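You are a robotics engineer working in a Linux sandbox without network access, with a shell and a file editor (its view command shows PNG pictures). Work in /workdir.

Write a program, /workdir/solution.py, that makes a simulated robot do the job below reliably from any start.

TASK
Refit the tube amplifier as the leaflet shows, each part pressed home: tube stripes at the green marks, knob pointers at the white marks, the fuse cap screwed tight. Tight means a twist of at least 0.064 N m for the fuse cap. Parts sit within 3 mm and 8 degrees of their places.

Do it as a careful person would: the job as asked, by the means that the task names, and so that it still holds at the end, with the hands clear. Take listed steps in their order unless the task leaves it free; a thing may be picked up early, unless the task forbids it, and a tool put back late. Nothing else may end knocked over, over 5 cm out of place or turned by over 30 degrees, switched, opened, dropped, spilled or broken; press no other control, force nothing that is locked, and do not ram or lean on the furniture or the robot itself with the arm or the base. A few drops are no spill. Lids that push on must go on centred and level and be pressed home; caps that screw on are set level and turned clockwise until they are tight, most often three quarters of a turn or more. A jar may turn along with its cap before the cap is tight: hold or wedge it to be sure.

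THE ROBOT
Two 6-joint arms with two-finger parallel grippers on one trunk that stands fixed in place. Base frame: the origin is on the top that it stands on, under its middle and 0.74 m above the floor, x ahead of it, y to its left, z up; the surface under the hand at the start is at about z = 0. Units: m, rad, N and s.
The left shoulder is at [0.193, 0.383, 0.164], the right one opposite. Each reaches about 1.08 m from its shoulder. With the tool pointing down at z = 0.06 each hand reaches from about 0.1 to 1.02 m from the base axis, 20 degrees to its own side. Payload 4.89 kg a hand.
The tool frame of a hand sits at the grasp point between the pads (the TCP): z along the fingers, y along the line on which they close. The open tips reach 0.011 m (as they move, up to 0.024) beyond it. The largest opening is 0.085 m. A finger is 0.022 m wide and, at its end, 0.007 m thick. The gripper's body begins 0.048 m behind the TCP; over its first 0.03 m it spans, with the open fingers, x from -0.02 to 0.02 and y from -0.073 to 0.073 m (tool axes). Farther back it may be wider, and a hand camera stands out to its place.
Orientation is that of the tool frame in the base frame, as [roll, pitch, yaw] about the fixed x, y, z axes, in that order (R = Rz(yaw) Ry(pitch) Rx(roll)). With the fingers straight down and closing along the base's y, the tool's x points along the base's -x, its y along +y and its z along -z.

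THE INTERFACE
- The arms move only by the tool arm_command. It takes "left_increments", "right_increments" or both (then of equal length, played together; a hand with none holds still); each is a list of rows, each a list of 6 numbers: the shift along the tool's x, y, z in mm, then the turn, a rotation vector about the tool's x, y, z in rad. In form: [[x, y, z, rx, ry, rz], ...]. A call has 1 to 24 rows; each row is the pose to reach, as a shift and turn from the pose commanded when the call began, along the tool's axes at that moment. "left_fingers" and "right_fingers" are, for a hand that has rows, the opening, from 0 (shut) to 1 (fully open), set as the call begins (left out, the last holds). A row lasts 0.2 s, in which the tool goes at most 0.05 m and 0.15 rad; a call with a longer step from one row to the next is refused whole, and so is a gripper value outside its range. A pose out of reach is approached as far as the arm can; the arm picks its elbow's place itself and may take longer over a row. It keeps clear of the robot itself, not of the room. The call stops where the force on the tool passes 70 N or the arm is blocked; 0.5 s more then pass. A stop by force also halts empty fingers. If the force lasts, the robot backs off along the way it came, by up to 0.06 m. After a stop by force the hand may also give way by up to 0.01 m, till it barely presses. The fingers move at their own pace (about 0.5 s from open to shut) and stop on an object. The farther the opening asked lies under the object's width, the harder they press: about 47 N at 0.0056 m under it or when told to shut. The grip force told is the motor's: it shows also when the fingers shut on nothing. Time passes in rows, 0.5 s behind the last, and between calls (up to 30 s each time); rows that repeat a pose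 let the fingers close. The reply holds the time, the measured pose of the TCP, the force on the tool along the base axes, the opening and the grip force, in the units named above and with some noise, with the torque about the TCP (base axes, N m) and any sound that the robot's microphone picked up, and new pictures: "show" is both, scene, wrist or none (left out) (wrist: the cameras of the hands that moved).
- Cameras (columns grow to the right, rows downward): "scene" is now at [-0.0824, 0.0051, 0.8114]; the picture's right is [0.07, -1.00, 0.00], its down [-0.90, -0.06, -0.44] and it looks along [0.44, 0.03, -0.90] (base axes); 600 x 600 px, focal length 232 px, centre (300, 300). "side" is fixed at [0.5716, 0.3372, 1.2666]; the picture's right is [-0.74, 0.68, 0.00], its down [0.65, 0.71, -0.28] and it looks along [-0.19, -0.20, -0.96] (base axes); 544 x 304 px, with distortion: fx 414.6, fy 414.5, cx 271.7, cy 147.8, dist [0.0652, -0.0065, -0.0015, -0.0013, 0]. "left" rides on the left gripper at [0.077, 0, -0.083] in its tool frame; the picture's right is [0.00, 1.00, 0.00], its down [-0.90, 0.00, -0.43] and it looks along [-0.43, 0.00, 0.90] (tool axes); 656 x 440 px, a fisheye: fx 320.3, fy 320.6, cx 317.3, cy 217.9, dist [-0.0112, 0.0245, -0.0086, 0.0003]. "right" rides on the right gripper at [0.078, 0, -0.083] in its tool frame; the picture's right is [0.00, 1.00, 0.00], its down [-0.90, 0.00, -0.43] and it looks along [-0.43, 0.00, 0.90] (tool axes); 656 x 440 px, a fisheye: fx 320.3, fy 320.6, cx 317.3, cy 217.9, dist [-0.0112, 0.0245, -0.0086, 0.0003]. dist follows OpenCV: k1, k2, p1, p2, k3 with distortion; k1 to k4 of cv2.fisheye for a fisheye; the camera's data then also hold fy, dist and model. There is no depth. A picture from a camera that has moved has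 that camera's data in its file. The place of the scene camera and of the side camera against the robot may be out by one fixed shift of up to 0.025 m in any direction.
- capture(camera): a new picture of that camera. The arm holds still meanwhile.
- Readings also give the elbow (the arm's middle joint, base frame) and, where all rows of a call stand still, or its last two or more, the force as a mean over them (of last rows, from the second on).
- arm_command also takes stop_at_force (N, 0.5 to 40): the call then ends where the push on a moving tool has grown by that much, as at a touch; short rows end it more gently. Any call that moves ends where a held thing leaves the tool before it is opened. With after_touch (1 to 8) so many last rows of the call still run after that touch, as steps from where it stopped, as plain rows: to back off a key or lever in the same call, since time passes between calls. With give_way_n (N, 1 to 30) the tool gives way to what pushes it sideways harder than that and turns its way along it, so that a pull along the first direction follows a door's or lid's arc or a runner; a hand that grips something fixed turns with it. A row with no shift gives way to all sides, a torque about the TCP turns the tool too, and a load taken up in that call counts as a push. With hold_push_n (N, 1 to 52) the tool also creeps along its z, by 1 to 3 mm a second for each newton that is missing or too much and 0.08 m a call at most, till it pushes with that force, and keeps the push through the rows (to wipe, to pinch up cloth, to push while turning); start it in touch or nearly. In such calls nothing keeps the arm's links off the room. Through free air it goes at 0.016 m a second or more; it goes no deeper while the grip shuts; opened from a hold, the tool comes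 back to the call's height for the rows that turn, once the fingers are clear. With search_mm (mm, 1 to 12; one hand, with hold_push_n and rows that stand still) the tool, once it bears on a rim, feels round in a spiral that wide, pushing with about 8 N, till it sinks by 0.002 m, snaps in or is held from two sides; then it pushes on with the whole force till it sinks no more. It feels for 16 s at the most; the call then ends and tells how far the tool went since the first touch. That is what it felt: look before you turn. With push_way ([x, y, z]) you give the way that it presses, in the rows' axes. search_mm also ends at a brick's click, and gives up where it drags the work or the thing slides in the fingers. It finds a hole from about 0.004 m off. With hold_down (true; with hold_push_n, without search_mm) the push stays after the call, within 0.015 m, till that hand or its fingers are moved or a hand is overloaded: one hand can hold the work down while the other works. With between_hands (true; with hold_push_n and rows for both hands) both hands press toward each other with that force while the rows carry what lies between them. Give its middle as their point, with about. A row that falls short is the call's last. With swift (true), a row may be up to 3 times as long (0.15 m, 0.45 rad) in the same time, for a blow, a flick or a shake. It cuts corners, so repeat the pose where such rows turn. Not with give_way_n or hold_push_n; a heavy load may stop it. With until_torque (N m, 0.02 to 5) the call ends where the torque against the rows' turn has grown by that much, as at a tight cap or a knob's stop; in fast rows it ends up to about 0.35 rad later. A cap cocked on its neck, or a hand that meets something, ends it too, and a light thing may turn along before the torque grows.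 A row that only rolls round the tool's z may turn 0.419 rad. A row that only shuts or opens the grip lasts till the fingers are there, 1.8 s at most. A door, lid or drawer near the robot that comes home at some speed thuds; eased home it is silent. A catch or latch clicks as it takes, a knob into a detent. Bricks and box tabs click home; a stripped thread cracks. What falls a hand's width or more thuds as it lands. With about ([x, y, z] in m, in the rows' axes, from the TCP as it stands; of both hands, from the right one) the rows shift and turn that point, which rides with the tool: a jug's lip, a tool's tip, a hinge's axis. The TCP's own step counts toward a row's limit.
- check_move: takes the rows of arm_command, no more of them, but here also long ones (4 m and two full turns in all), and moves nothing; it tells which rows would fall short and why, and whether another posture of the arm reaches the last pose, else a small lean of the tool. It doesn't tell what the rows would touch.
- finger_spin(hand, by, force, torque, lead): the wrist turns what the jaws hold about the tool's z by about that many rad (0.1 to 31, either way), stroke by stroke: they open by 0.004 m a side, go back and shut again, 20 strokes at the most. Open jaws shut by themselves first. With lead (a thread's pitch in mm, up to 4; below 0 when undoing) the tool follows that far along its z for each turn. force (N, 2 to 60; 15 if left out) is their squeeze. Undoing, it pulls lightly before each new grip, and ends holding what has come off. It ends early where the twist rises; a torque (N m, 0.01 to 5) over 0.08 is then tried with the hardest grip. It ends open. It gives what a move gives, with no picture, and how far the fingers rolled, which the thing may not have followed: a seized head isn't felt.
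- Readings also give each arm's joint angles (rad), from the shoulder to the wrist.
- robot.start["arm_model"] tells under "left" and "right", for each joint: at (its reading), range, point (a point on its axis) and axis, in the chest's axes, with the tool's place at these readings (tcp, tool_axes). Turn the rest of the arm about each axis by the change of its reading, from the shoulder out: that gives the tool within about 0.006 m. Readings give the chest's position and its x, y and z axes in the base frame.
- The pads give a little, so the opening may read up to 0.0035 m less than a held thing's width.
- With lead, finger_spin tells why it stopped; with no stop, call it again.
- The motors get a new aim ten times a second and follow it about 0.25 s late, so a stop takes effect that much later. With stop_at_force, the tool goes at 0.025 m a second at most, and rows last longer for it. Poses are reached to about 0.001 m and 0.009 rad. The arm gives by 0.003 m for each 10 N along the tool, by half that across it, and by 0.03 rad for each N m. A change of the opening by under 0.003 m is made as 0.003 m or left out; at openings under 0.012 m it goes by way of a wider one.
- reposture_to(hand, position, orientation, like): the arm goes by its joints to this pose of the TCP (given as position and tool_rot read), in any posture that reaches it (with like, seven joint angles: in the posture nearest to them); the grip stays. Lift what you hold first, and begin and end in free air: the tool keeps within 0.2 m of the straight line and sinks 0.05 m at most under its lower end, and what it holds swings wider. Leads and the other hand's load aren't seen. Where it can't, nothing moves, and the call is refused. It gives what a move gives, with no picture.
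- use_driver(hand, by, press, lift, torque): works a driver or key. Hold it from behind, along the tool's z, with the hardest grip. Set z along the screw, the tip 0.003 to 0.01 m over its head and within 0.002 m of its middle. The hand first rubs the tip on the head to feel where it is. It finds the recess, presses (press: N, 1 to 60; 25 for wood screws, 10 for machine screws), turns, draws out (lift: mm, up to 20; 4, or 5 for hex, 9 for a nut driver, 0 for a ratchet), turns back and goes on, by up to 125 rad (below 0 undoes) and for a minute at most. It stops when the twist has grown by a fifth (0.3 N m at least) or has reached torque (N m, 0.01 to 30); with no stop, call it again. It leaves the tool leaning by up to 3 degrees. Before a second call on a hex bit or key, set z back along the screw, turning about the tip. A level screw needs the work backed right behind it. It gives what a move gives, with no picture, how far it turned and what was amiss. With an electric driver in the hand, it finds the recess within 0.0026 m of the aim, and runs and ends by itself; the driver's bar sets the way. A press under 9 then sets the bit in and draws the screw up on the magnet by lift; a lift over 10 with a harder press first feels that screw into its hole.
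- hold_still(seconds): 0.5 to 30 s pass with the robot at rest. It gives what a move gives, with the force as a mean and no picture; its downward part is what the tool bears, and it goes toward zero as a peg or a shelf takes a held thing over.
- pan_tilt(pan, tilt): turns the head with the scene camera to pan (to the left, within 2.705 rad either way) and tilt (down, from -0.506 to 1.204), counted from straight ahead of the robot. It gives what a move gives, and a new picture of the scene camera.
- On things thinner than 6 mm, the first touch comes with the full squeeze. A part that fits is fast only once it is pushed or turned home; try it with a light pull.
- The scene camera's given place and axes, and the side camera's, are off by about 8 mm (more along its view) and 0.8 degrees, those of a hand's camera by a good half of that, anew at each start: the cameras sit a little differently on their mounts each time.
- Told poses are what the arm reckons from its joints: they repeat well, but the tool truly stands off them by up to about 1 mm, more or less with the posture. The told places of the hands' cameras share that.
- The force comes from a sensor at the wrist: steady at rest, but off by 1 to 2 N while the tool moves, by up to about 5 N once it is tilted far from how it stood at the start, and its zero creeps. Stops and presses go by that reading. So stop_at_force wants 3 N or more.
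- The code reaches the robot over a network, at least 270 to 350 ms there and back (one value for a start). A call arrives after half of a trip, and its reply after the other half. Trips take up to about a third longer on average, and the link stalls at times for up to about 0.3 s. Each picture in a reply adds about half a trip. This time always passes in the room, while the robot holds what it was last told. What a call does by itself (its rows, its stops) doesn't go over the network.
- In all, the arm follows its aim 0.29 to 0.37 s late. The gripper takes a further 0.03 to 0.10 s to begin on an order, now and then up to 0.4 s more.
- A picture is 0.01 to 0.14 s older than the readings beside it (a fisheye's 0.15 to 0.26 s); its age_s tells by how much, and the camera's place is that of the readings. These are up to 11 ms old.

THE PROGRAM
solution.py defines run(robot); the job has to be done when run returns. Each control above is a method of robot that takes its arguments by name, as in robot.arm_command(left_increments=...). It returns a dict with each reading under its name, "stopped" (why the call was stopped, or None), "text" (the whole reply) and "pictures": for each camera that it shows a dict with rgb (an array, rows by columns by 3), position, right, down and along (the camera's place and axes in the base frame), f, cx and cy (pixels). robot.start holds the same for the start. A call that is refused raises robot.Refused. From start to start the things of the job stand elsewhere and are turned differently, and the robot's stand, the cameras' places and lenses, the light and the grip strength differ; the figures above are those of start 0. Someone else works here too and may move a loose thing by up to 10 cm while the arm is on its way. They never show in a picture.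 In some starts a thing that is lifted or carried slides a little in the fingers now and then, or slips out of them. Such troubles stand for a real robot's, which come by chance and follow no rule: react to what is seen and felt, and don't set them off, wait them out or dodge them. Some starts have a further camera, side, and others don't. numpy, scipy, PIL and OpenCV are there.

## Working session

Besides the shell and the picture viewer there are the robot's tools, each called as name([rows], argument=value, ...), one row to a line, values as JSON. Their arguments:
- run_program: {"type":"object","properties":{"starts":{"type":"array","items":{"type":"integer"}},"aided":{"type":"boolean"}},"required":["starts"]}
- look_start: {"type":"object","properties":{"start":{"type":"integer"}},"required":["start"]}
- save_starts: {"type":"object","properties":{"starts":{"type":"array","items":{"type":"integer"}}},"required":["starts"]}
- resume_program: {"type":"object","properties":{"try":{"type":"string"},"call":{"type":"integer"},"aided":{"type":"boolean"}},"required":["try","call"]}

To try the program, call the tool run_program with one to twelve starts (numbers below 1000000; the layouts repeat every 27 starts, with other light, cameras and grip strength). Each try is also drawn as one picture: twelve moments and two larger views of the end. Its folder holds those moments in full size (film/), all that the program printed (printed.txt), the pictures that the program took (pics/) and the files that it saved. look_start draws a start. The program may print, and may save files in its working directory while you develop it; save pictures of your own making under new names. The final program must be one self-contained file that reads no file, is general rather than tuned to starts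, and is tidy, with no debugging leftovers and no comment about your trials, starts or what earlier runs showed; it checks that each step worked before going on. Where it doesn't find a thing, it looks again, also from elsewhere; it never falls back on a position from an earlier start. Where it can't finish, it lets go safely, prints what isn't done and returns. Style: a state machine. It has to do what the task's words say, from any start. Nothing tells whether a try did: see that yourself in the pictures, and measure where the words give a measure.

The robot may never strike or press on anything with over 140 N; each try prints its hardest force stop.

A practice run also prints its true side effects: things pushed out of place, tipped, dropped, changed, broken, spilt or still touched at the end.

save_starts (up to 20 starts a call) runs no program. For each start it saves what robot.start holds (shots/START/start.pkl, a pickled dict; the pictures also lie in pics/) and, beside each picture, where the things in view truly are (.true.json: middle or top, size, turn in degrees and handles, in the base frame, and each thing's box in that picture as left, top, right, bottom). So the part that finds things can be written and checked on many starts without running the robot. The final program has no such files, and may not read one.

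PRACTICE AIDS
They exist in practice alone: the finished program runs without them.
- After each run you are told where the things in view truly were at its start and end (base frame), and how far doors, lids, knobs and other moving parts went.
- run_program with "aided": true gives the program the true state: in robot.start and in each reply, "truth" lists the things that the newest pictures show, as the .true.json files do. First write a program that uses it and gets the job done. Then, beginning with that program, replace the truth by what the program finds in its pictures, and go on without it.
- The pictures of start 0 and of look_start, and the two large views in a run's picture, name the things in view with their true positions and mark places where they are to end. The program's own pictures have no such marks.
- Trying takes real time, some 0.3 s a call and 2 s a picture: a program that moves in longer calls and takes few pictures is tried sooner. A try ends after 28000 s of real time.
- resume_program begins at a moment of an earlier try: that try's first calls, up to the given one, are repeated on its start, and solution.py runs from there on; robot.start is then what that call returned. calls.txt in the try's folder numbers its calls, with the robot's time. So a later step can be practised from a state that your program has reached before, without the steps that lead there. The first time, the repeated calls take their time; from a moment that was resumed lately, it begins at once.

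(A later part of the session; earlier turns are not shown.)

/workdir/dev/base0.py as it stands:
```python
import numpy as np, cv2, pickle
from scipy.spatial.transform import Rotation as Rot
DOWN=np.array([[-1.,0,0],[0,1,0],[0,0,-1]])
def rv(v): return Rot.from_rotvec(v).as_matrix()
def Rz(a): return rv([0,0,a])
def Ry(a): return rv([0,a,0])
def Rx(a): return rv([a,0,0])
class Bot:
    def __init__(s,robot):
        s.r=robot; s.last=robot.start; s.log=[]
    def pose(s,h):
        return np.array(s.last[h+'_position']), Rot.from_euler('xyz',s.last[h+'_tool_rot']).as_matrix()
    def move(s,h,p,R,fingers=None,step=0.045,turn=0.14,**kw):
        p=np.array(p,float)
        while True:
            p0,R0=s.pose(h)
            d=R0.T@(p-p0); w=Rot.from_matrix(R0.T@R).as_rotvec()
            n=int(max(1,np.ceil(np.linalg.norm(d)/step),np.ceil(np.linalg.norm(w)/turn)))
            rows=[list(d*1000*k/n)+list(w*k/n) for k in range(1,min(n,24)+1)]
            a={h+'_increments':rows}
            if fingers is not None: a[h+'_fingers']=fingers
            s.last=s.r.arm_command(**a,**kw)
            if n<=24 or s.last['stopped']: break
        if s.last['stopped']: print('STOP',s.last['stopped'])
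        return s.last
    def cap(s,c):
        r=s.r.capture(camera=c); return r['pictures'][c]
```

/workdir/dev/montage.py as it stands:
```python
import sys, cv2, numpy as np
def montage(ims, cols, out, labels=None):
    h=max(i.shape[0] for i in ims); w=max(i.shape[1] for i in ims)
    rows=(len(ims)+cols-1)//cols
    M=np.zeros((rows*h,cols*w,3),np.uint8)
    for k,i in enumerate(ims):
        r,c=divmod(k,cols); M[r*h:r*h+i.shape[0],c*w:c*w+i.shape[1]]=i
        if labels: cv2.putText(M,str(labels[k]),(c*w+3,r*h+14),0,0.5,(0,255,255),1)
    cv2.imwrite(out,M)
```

View /workdir/v/a.png

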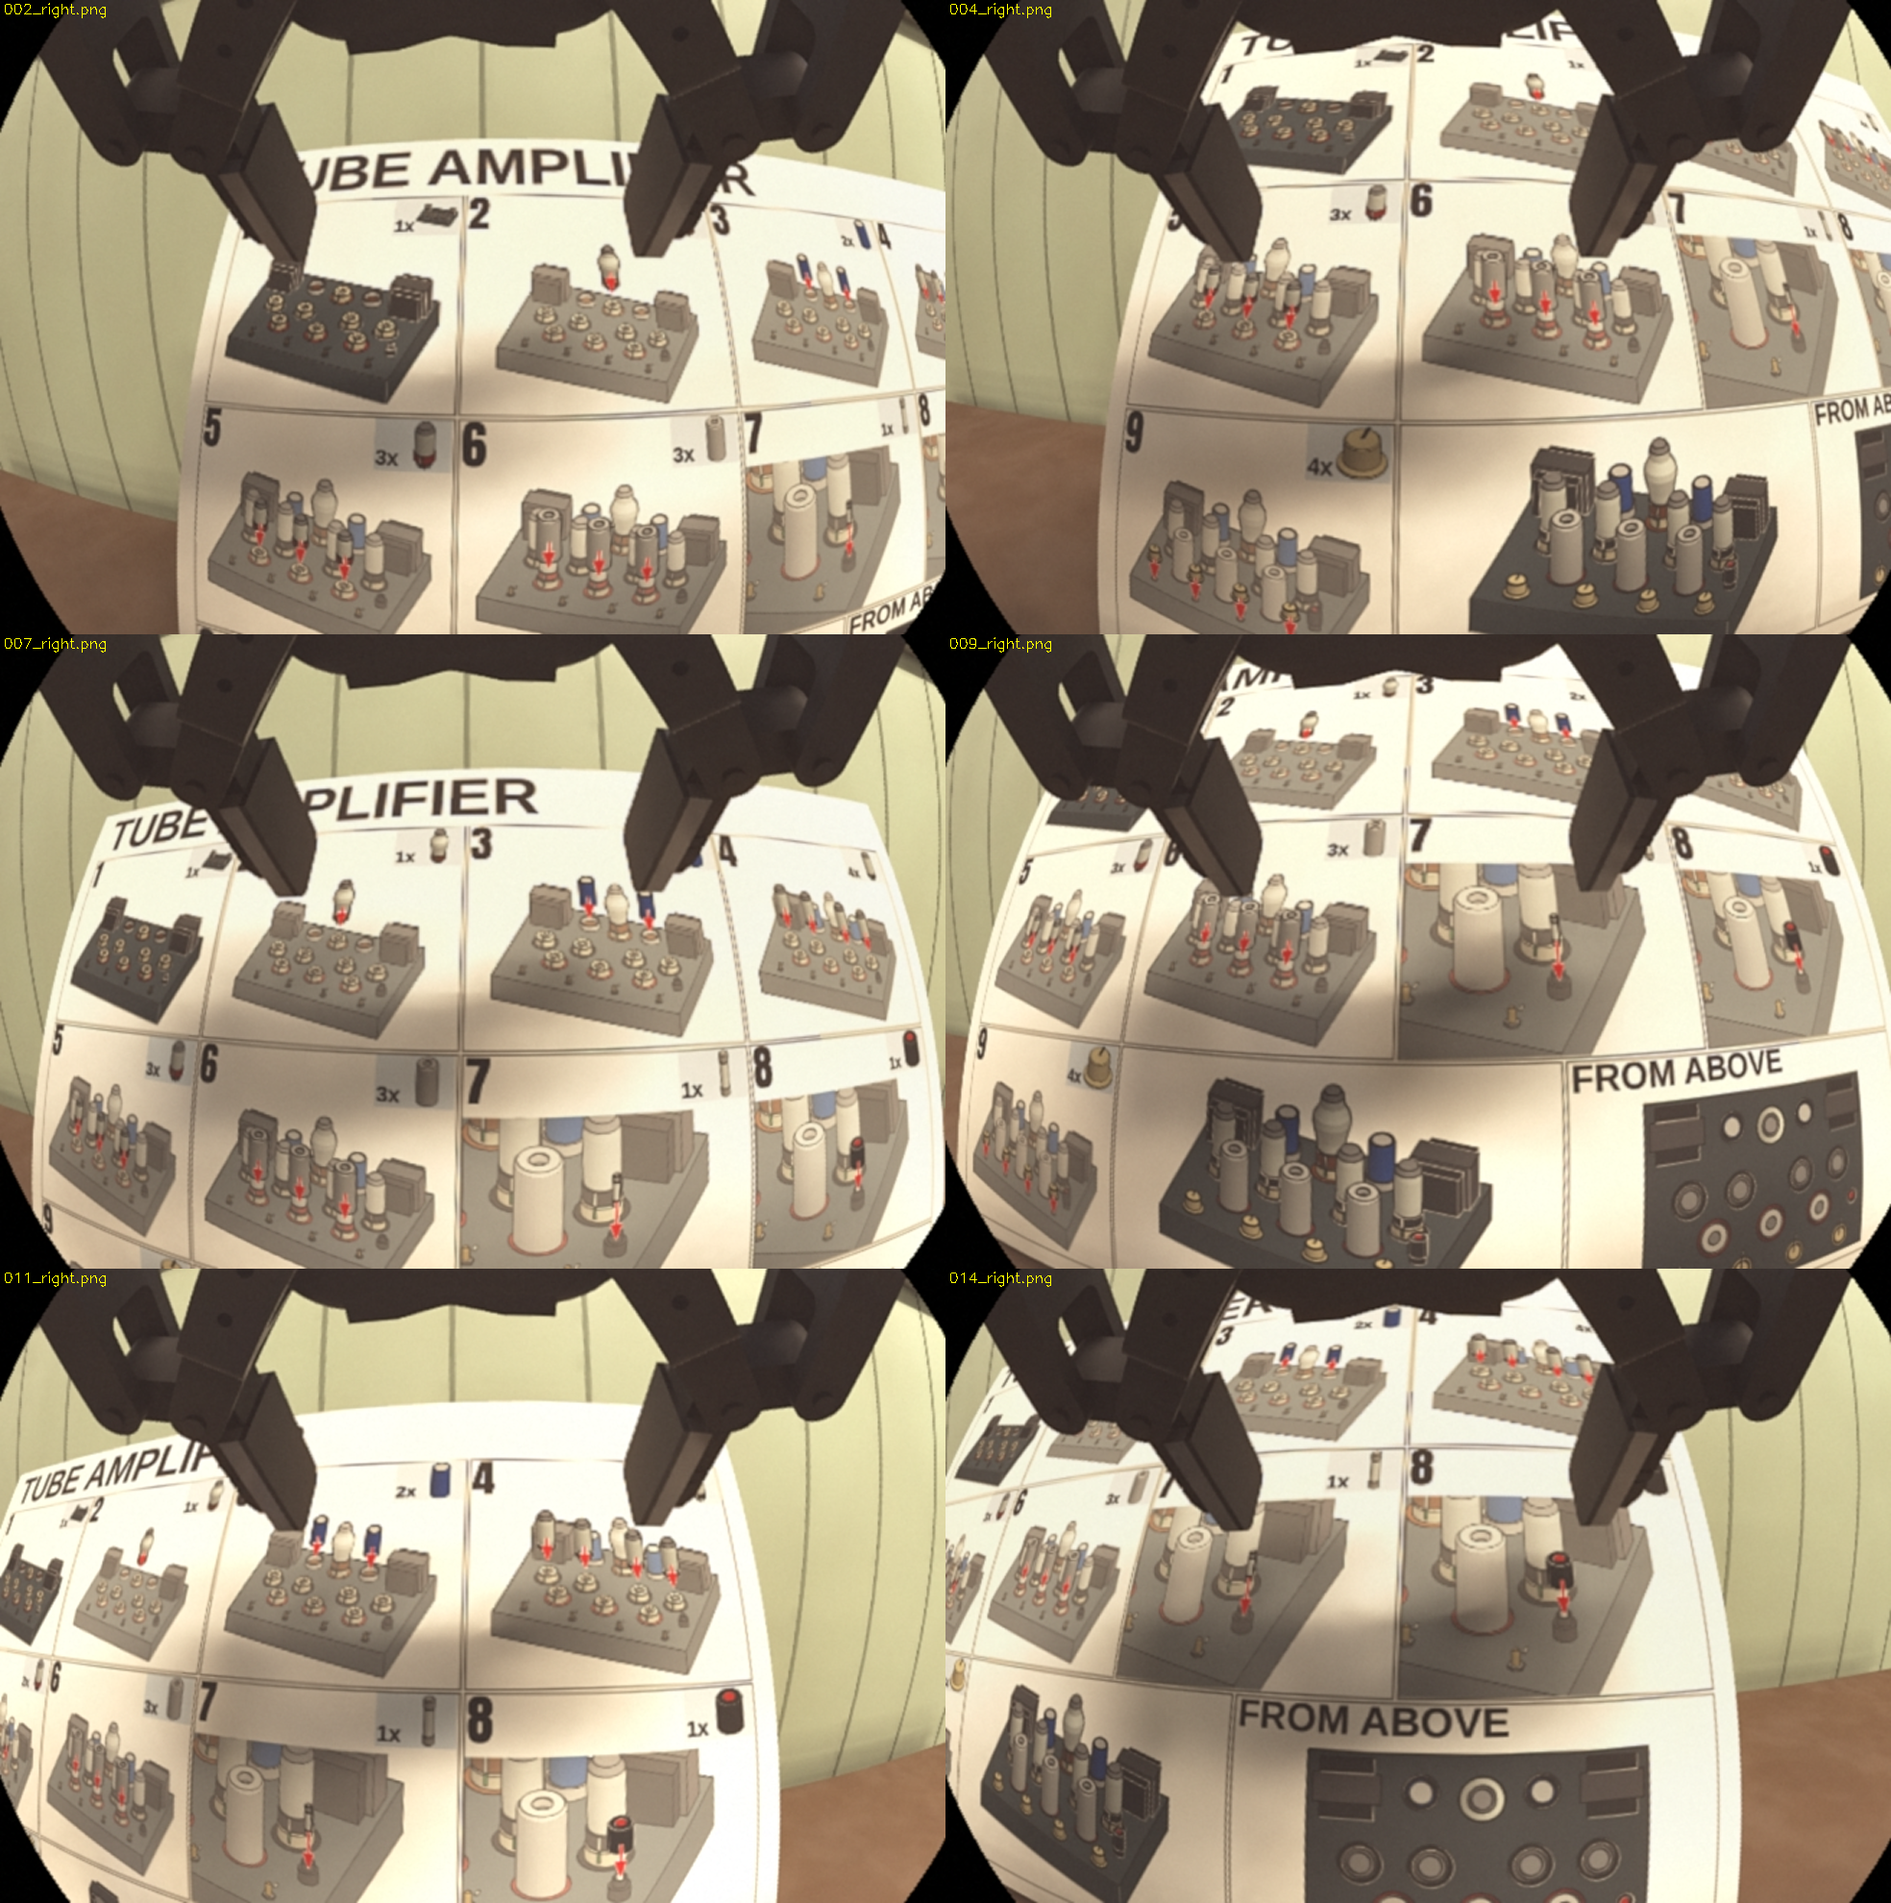

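View /workdir/v/b.png

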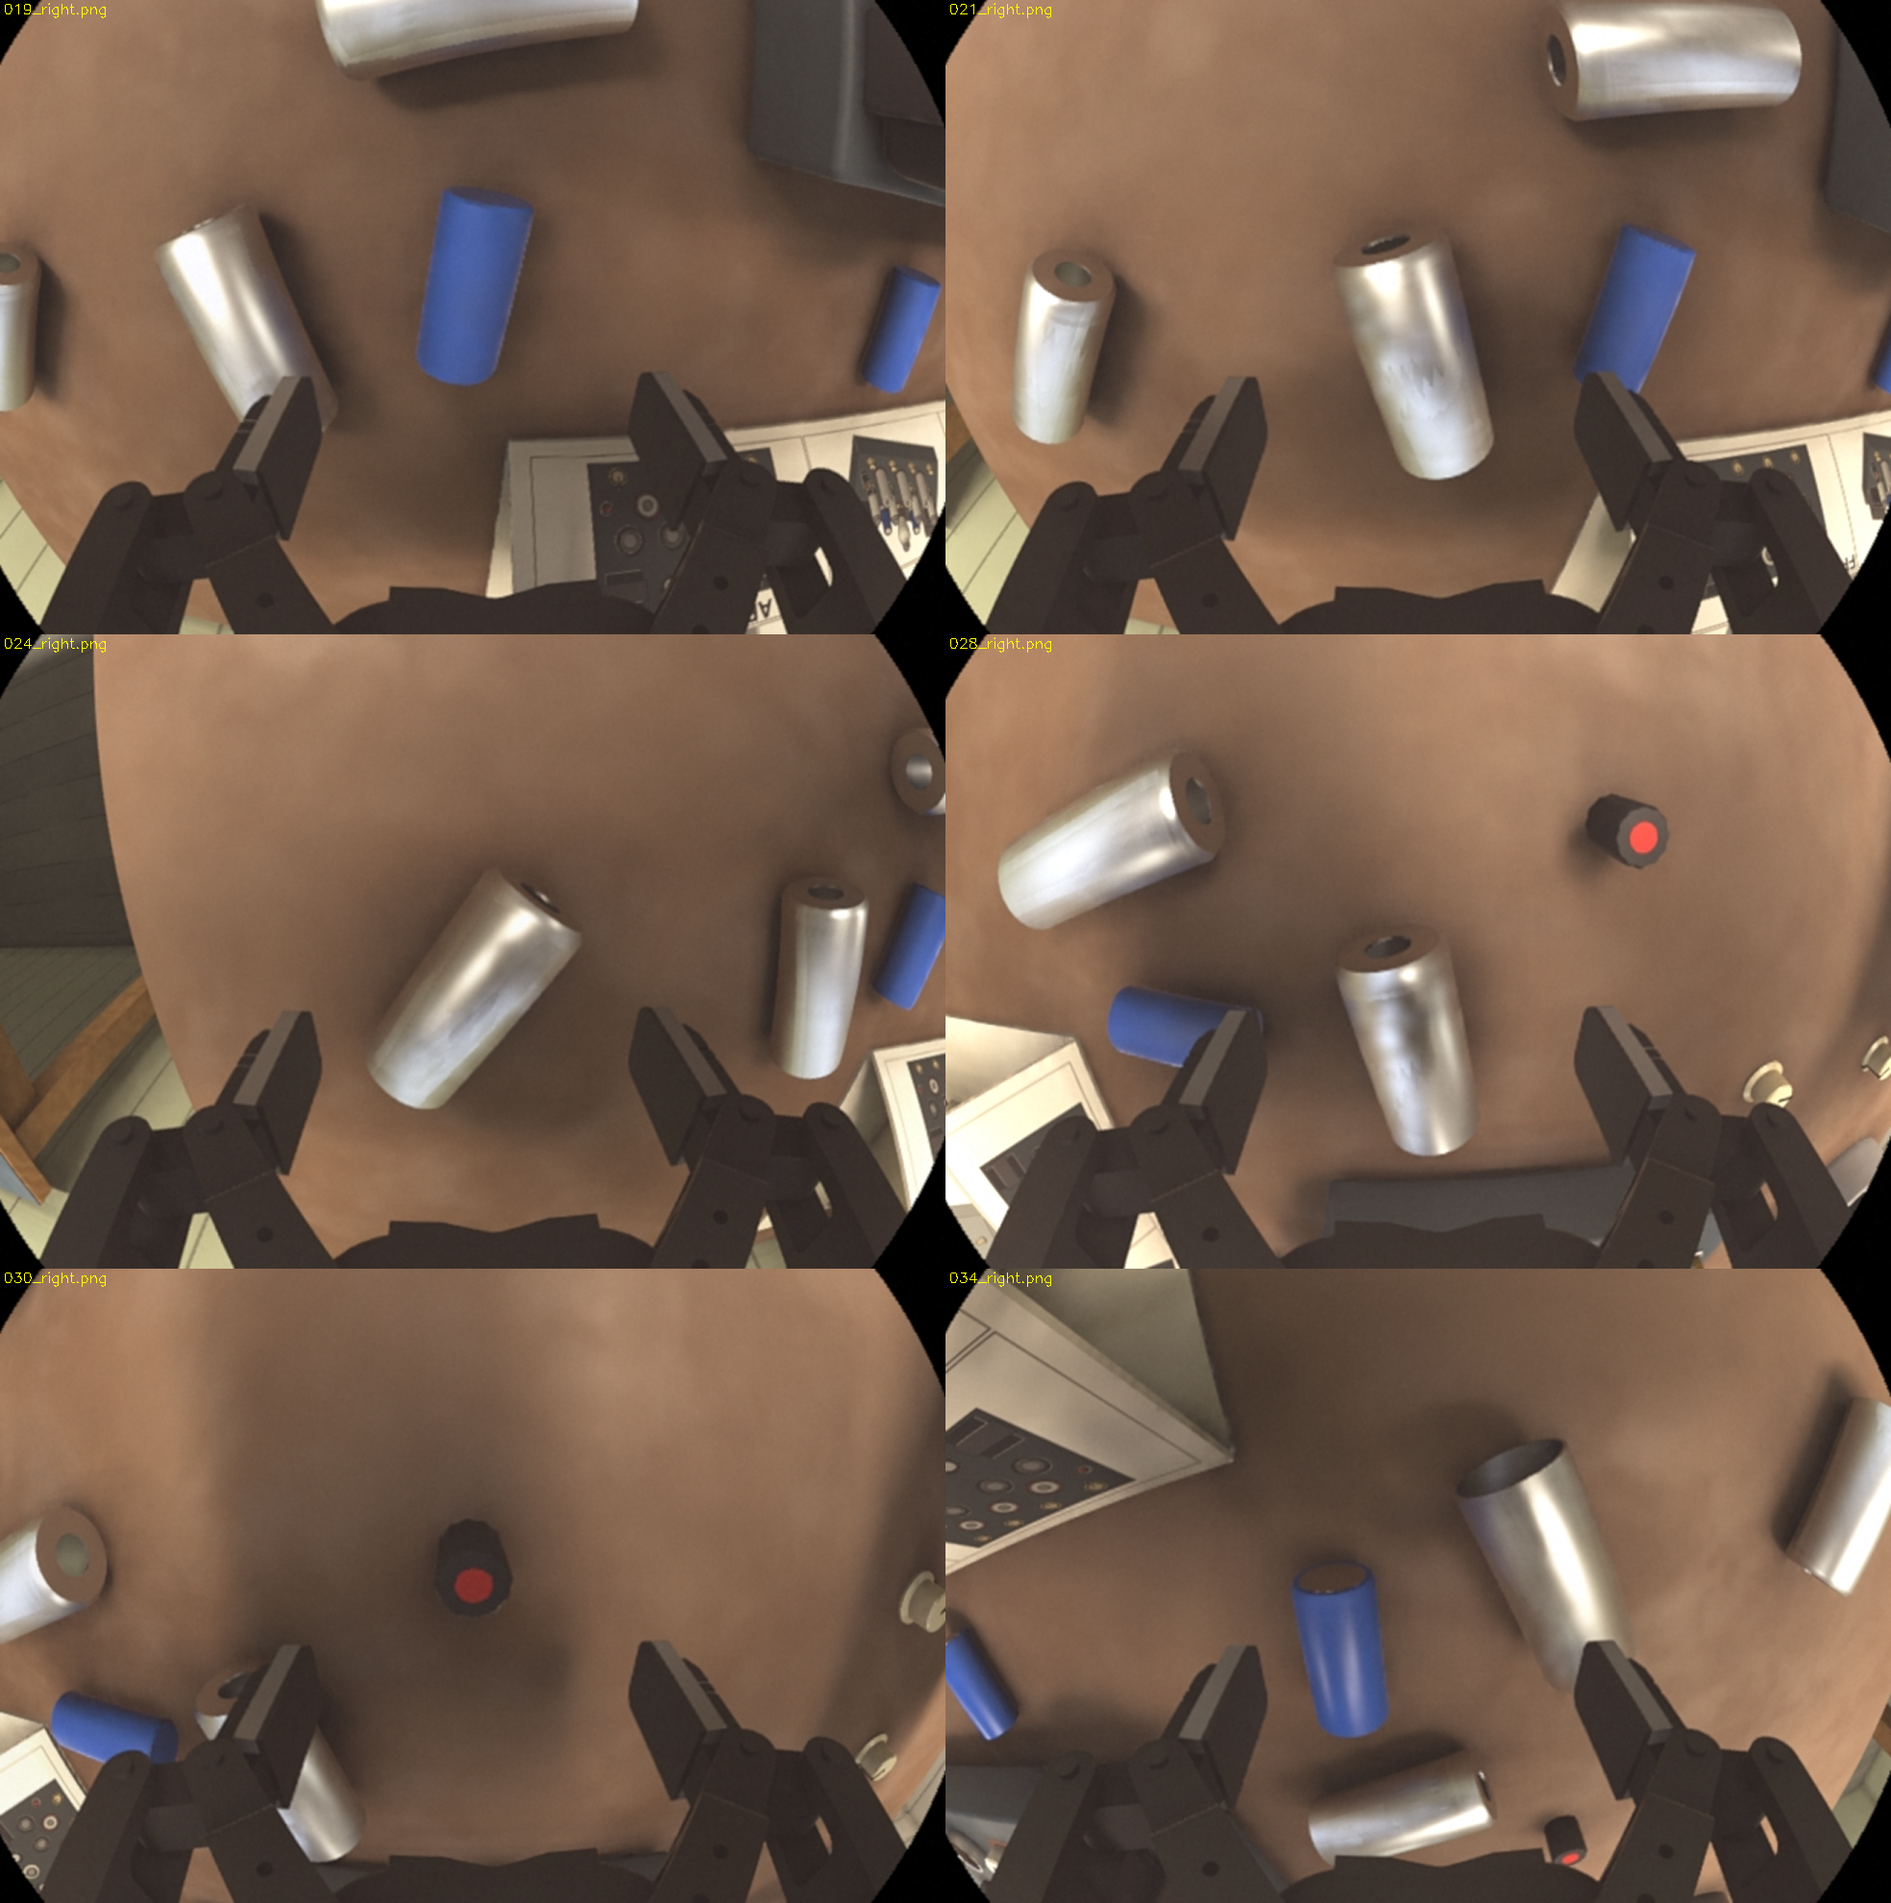

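View /workdir/v/c.png

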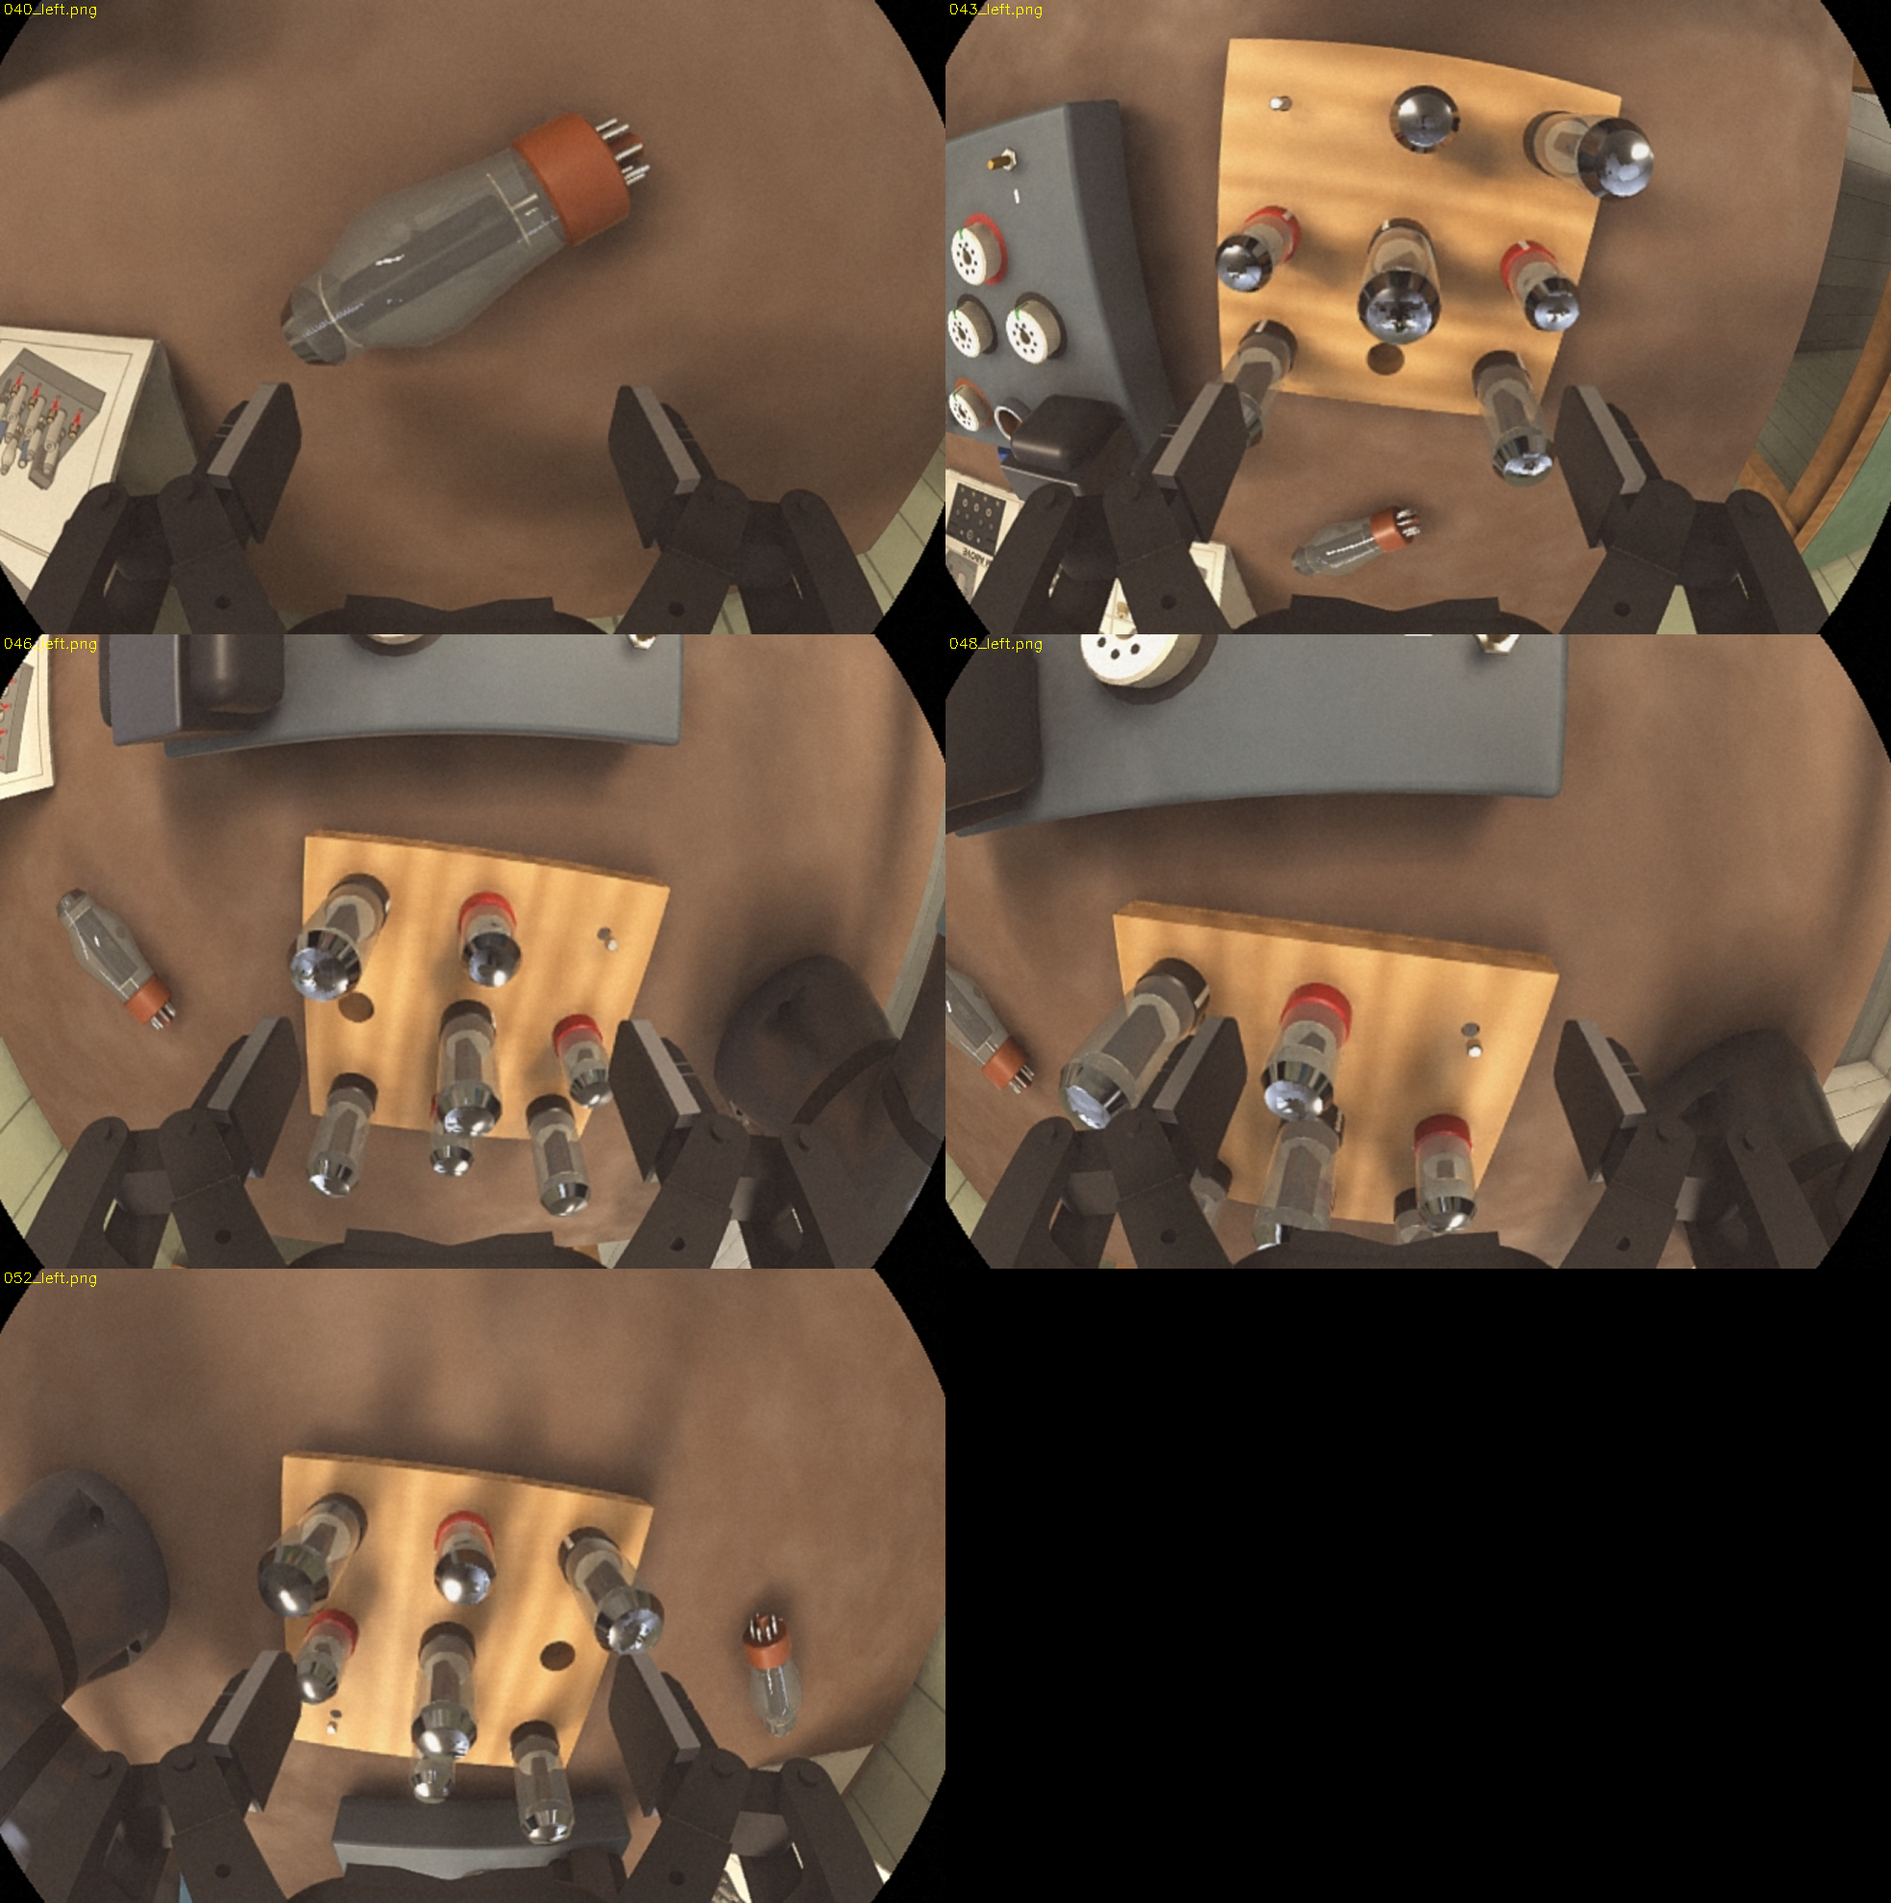

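```bash
cd /workdir; cat dev/base0.py > solution.py; cat >> solution.py <<'E'
def view(target,dist,yaw,tilt,off=0.2):
    R=Rz(yaw)@Ry(tilt)@DOWN
    c=np.array([0.078,0,-0.083]); a=np.array([-np.sin(0.445-off),0,np.cos(0.445-off)])
    return np.array(target)-R@(c+a*dist),R
def run(robot):
    b=Bot(robot)
    out=[]
    def shot(h,p,R):
        r=b.move(h,p,R); r=robot.hold_still(seconds=0.5); b.last=r; pic=b.cap(h)
        out.append((h,r[h+'_position'],r[h+'_tool_rot'],r[h+'_joint angles'],pic))
    T=(0.35,0.03,0.05)
    for h,sg in (('right',1),('left',-1)):
        for d,yaw,tilt in [(0.27,0,0.25),(0.27,0,-0.2),(0.25,0.8*sg,0.25),(0.27,1.57*sg,0.25),(0.27,1.57*sg,-0.2),(0.27,2.6*sg,0.1),(0.27,0.8*sg,0.0),(0.3,-0.7*sg,0.25),(0.3,-1.4*sg,0.2),(0.35,0,0.25)]:
            shot(h,*view(T,d,yaw,tilt))
        if h=='right':
            for t,d,yaw,tilt in [((0.27,-0.09,0.05),0.17,0,0.25),((0.27,-0.11,0.05),0.16,0,-0.3),((0.28,-0.11,0.05),0.16,1.57,-0.3),((0.27,0.07,0.05),0.17,0,0.25),((0.27,0.07,0.05),0.17,0,-0.3),((0.42,0.03,0.05),0.19,0,0.25),((0.42,0.03,0.05),0.2,0,-0.3)]:
                shot(h,*view(t,d,yaw,tilt))
        b.move(h,(0.42,-0.4*sg,0.3),DOWN)
    pickle.dump(out,open('cal.pkl','wb'))
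E
```

```text
(no output)
```

run_program(starts=[0], aided=true)

```text
start 0: the program ran to its end; ended at 123 s after 83 calls; force stops 0; side effects: none; picture: runs/006_start0/film.png
truly, at the start (base frame, m): cartridge fuse middle [0.25, 0.322, 0.02], turned -98.0 degrees; brown based tube middle [0.563, 0.341, 0.02], turned 46.0 degrees; blue capacitor middle [0.514, -0.219, 0.015], turned 169.0 degrees; blue capacitor middle [0.535, 0.003, 0.015], turned 180.0 degrees; black based tube middle [0.399, 0.435, 0.055], turned -128.0 degrees; black based tube middle [0.381, 0.305, 0.055], turned -86.0 degrees; black based tube middle [0.325, 0.379, 0.055], turned -63.0 degrees; black based tube middle [0.268, 0.453, 0.055], turned -113.0 degrees; red based tube middle [0.333, 0.444, 0.042], turned -73.0 degrees; shield can middle [0.528, -0.299, 0.019], turned -165.0 degrees; red based tube middle [0.316, 0.313, 0.042], turned -133.0 degrees; shield can middle [0.422, -0.219, 0.019], turned -78.0 degrees; red based tube middle [0.259, 0.388, 0.042], turned -90.0 degrees; shield can middle [0.528, -0.452, 0.019], turned 146.0 degrees; pointer knob middle [0.215, -0.161, 0.01], turned 94.0 degrees; pointer knob middle [0.086, -0.162, 0.01], turned -51.0 degrees
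truly, at the end (base frame, m): cartridge fuse middle [0.25, 0.322, 0.02], turned -98.0 degrees; brown based tube middle [0.563, 0.341, 0.02], turned 46.0 degrees; blue capacitor middle [0.514, -0.219, 0.015], turned 169.0 degrees; blue capacitor middle [0.535, 0.003, 0.015], turned 180.0 degrees; black based tube middle [0.399, 0.435, 0.055], turned -128.0 degrees; black based tube middle [0.381, 0.305, 0.055], turned -86.0 degrees; black based tube middle [0.325, 0.379, 0.055], turned -63.0 degrees; black based tube middle [0.268, 0.453, 0.055], turned -113.0 degrees; red based tube middle [0.333, 0.444, 0.042], turned -73.0 degrees; shield can middle [0.528, -0.299, 0.019], turned -165.0 degrees; red based tube middle [0.316, 0.313, 0.042], turned -133.0 degrees; shield can middle [0.422, -0.219, 0.019], turned -78.0 degrees; red based tube middle [0.259, 0.388, 0.042], turned -90.0 degrees; shield can middle [0.528, -0.452, 0.019], turned 146.0 degrees; pointer knob middle [0.215, -0.161, 0.01], turned 94.0 degrees; pointer knob middle [0.086, -0.162, 0.01], turned -51.0 degrees
```

```bash
cd /workdir; ls runs/; ls runs/006*
```

```text
003_start3
004_start0
005_start0
006_start0
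cal.pkl
calls.txt
film
film.png
pics
printed.txt
solution.py
```

```bash
cd /workdir; python3 -c "
import sys,pickle; sys.path.insert(0,'dev')
from montage import *
from scipy.spatial.transform import Rotation as Rot
D=pickle.load(open('runs/006_start0/cal.pkl','rb'))
for h,p,r,q,pic in D:
    R=Rot.from_euler('xyz',r).as_matrix()
    C=np.array([pic['right'],pic['down'],pic['along']]).T
    print(h,np.round(R.T@(pic['position']-np.array(p))*1000,2),np.round(Rot.from_matrix(R.T@C).as_euler('xyz'),4),q)
ims=[d[4]['rgb'][:,:,::-1] for d in D]
montage([ims[i] for i in (0,1,11,12,13,14)],3,'v/a.png')
"
```

```text
right [ 78.52  -0.78 -83.17] [-4.4490e-01 -1.0000e-04  1.5706e+00] [0.614, 0.271, 0.0, 1.553, 1.62, 1.429, 0.599]
right [ 78.17  -0.85 -83.52] [-4.437e-01 -8.000e-04  1.570e+00] [0.843, 0.035, 0.0, 1.89, 2.059, 1.716, 0.833]
right [ 7.869e+01 -1.000e-02 -8.283e+01] [-4.4350e-01 -8.0000e-04  1.5699e+00] [0.756, 0.382, 0.0, 1.443, 1.58, 1.583, -0.04]
right [ 78.19   0.69 -83.08] [-4.4380e-01 -4.0000e-04  1.5691e+00] [0.885, 0.344, 0.0, 1.459, 1.604, 1.726, -0.67]
right [ 78.2    0.94 -83.53] [-4.4430e-01 -6.0000e-04  1.5702e+00] [0.635, -0.021, 0.0, 1.943, 2.04, 1.415, -0.925]
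right [ 77.43   0.7  -83.08] [-4.4470e-01  5.0000e-04  1.5703e+00] [0.848, 0.11, 0.0, 1.773, 1.904, 1.672, -1.752]
right [ 7.829e+01 -3.000e-02 -8.320e+01] [-4.4390e-01 -2.0000e-04  1.5701e+00] [0.749, 0.133, 0.0, 1.735, 1.868, 1.571, -0.054]
right [ 77.62  -1.14 -82.99] [-4.4490e-01 -1.0000e-03  1.5686e+00] [0.525, 0.084, 0.0, 1.728, 1.726, 1.339, 1.215]
right [ 77.09  -0.8  -83.19] [-4.4590e-01  3.0000e-04  1.5712e+00] [0.571, -0.063, 0.0, 1.908, 1.925, 1.382, 1.981]
right [ 78.33  -0.49 -82.85] [-4.4440e-01 -2.0000e-04  1.5699e+00] [0.614, 0.243, 0.0, 1.382, 1.419, 1.431, 0.6]
right [ 78.52  -1.   -82.78] [-4.4500e-01  5.0000e-04  1.5707e+00] [0.501, 0.042, 0.0, 2.101, 1.92, 1.452, 0.487]
right [ 78.21  -1.14 -83.44] [-4.4460e-01  4.0000e-04  1.5697e+00] [0.709, -0.209, 0.0, 2.445, 2.473, 1.763, 0.684]
right [ 78.17   0.95 -83.21] [-4.4370e-01  1.4000e-03  1.5699e+00] [0.445, -0.267, 0.0, 2.452, 2.321, 1.297, -1.105]
right [ 78.35  -0.77 -82.92] [-4.4490e-01 -1.5000e-03  1.5691e+00] [0.754, 0.326, 0.0, 1.765, 1.901, 1.403, 0.744]
right [ 78.27  -0.91 -83.35] [-4.4460e-01  4.0000e-04  1.5702e+00] [1.009, 0.18, 0.0, 2.011, 2.354, 1.822, 0.986]
right [ 78.14  -0.64 -82.89] [-4.4380e-01 -5.0000e-04  1.5695e+00] [0.552, 0.443, 0.0, 1.525, 1.752, 1.442, 0.534]
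right [ 78.42  -0.82 -83.19] [-4.4440e-01 -7.0000e-04  1.5702e+00] [0.754, 0.201, 0.0, 1.925, 2.346, 1.775, 0.733]
left [ 76.49   0.43 -82.9 ] [-4.4380e-01 -5.0000e-04  1.5698e+00] [0.524, 0.171, 0.0, 1.676, 1.627, 1.445, 0.513]
left [ 76.55   0.32 -82.94] [-0.4436  0.      1.57  ] [0.754, -0.096, 0.0, 2.021, 2.075, 1.709, 0.742]
left [ 76.54   0.2  -82.9 ] [-4.437e-01 -9.000e-04  1.570e+00] [0.681, 0.272, 0.0, 1.595, 1.618, 1.599, -0.113]
left [ 77.52  -0.16 -82.49] [-4.4620e-01 -8.0000e-04  1.5703e+00] [0.817, 0.22, 0.0, 1.625, 1.658, 1.738, -0.744]
left [ 7.773e+01  3.000e-02 -8.261e+01] [-4.451e-01  1.200e-03  1.570e+00] [0.518, -0.143, 0.0, 2.049, 2.009, 1.401, -1.042]
left [ 77.15  -0.46 -82.55] [-4.4530e-01  6.0000e-04  1.5696e+00] [0.761, -0.016, 0.0, 1.906, 1.915, 1.667, -1.836]
left [ 76.92   0.71 -82.23] [-4.4520e-01 -3.0000e-04  1.5698e+00] [0.656, 0.01, 0.0, 1.868, 1.881, 1.573, -0.147]
left [ 76.38   0.37 -83.04] [-4.438e-01  2.000e-04  1.570e+00] [0.419, -0.014, 0.0, 1.827, 1.703, 1.346, 1.107]
left [ 76.58   0.09 -82.56] [-4.4520e-01  6.0000e-04  1.5698e+00] [0.449, -0.175, 0.0, 1.997, 1.873, 1.375, 1.855]
left [ 76.65   0.52 -82.72] [-4.4440e-01 -6.0000e-04  1.5693e+00] [0.527, 0.136, 0.0, 1.508, 1.431, 1.449, 0.515]
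```

View /workdir/v/a.png

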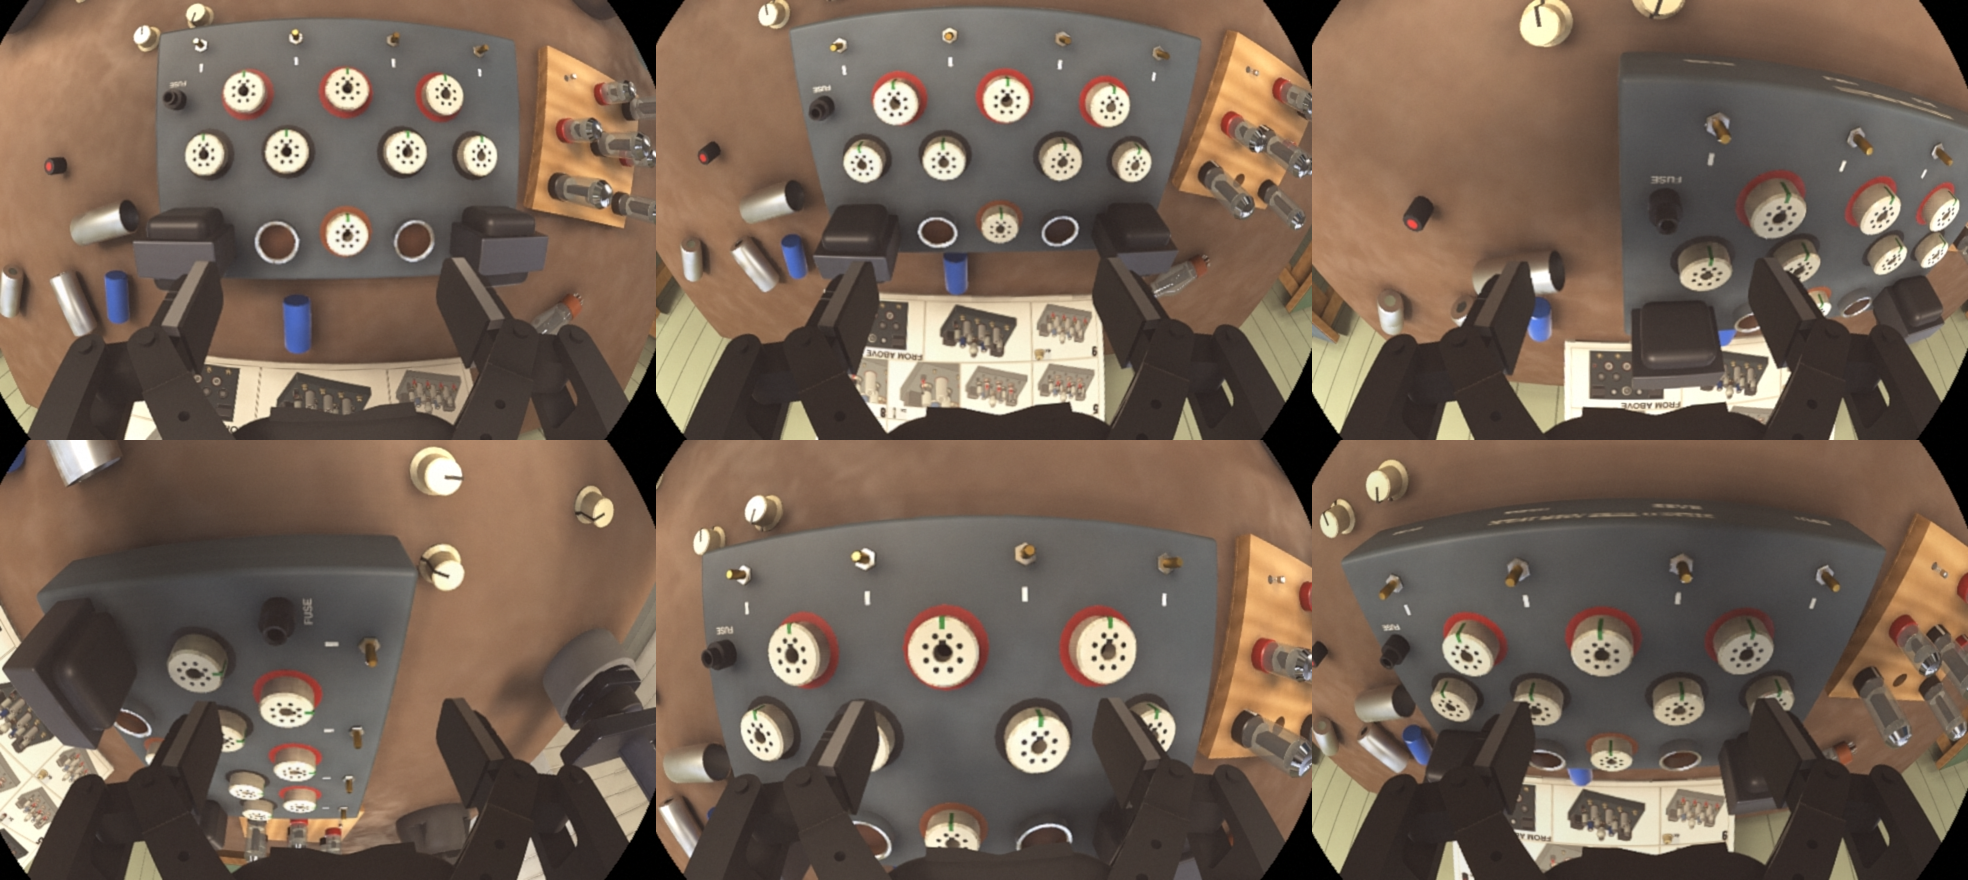

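```bash
cd /workdir; cat > dev/cam0.py <<'E'
import numpy as np, cv2
from scipy.spatial.transform import Rotation as Rot
class Cam:
    def __init__(s,pic,pos=None,R=None):
        s.rgb=pic['rgb']; s.p=np.array(pic['position'],float) if pos is None else pos
        M=np.array([pic['right'],pic['down'],pic['along']],float).T
        u,_,vt=np.linalg.svd(M); s.R=u@vt if R is None else R
        s.f=np.array([pic['f'],pic.get('fy',pic['f'])]); s.c=np.array([pic['cx'],pic['cy']]); s.k=np.array(pic['dist'])
    def proj(s,P):
        q=(np.asarray(P)-s.p)@s.R
        r=np.hypot(q[...,0],q[...,1])+1e-12; t=np.arctan2(r,q[...,2]); t2=t*t; k=s.k
        td=t*(1+t2*(k[0]+t2*(k[1]+t2*(k[2]+t2*k[3]))))
        return q[...,:2]*(td/r)[...,None]*s.f+s.c
    def ray(s,uv):
        m=(np.asarray(uv,float)-s.c)/s.f; td=np.linalg.norm(m,axis=-1)+1e-12; t=td.copy(); k=s.k
        for _ in range(6):
            t2=t*t; t=td/(1+t2*(k[0]+t2*(k[1]+t2*(k[2]+t2*k[3]))))
        return np.concatenate([m*(np.sin(t)/td)[...,None],np.cos(t)[...,None]],-1)@s.R.T
    def hit(s,uv,z):
        d=s.ray(uv); return s.p+d*((z-s.p[2])/d[...,2])[...,None]
    def sample(s,P,img=None):
        uv=s.proj(P).astype(np.float32)
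        return cv2.remap(s.rgb if img is None else img,uv[...,0],uv[...,1],cv2.INTER_CUBIC)
def grid(o,ex,ey,hx,hy,step):
    a=np.arange(-hx,hx+step/2,step); b=np.arange(-hy,hy+step/2,step)
    return np.asarray(o)+a[None,:,None]*np.asarray(ex)+b[:,None,None]*np.asarray(ey)
E
cat > dev/fit_amp.py <<'E'
import sys,pickle; sys.path.insert(0,'dev')
from cam0 import *
from scipy.optimize import least_squares
D=pickle.load(open('runs/006_start0/cal.pkl','rb'))
cams=[Cam(d[4]) for d in D]
uv0=np.array([[347,235],[204,155],[287,151],[406,152],[478,155],[243,91],[347,89],[445,94]],float)
uv1=np.array([[1000,224],[863,161],[944,159],[1061,159],[1132,162],[895,103],[1006,100],[1110,105]],float)-[656,0]
def tri(cs,uvs):
    A=np.zeros((3,3));b=np.zeros(3)
    for c,u in zip(cs,uvs):
        d=c.ray(u);M=np.eye(3)-np.outer(d,d);A+=M;b+=M@c.p
    return np.linalg.solve(A,b)
P=np.array([tri(cams[:2],[a,b]) for a,b in zip(uv0,uv1)]); print(np.round(P,4))
ims=[]
for i in (13,14,15,10):
  for k in (0,2,5,6):
    g=grid(P[k]*[1,1,0]+[0,0,P[:,2].mean()],[0,-1,0],[-1,0,0],0.03,0.03,0.0002)
    ims.append(cams[i].sample(g)[:,:,::-1])
from montage import *
montage(ims,8,'v/a.png')
E
python3 dev/fit_amp.py; python3 -c "
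import cv2; i=cv2.imread('/workdir/v/a.png'); cv2.imwrite('/workdir/v/a.png',cv2.resize(i,None,fx=0.75,fy=0.75,interpolation=cv2.INTER_AREA))"
```

```text
[[ 0.4175  0.0546  0.0586]
 [ 0.3487 -0.0644  0.0617]
 [ 0.3474  0.0056  0.0643]
 [ 0.3468  0.1019  0.0627]
 [ 0.3459  0.1686  0.0635]
 [ 0.298  -0.029   0.0687]
 [ 0.2974  0.0528  0.0671]
 [ 0.2961  0.1351  0.0664]]
```

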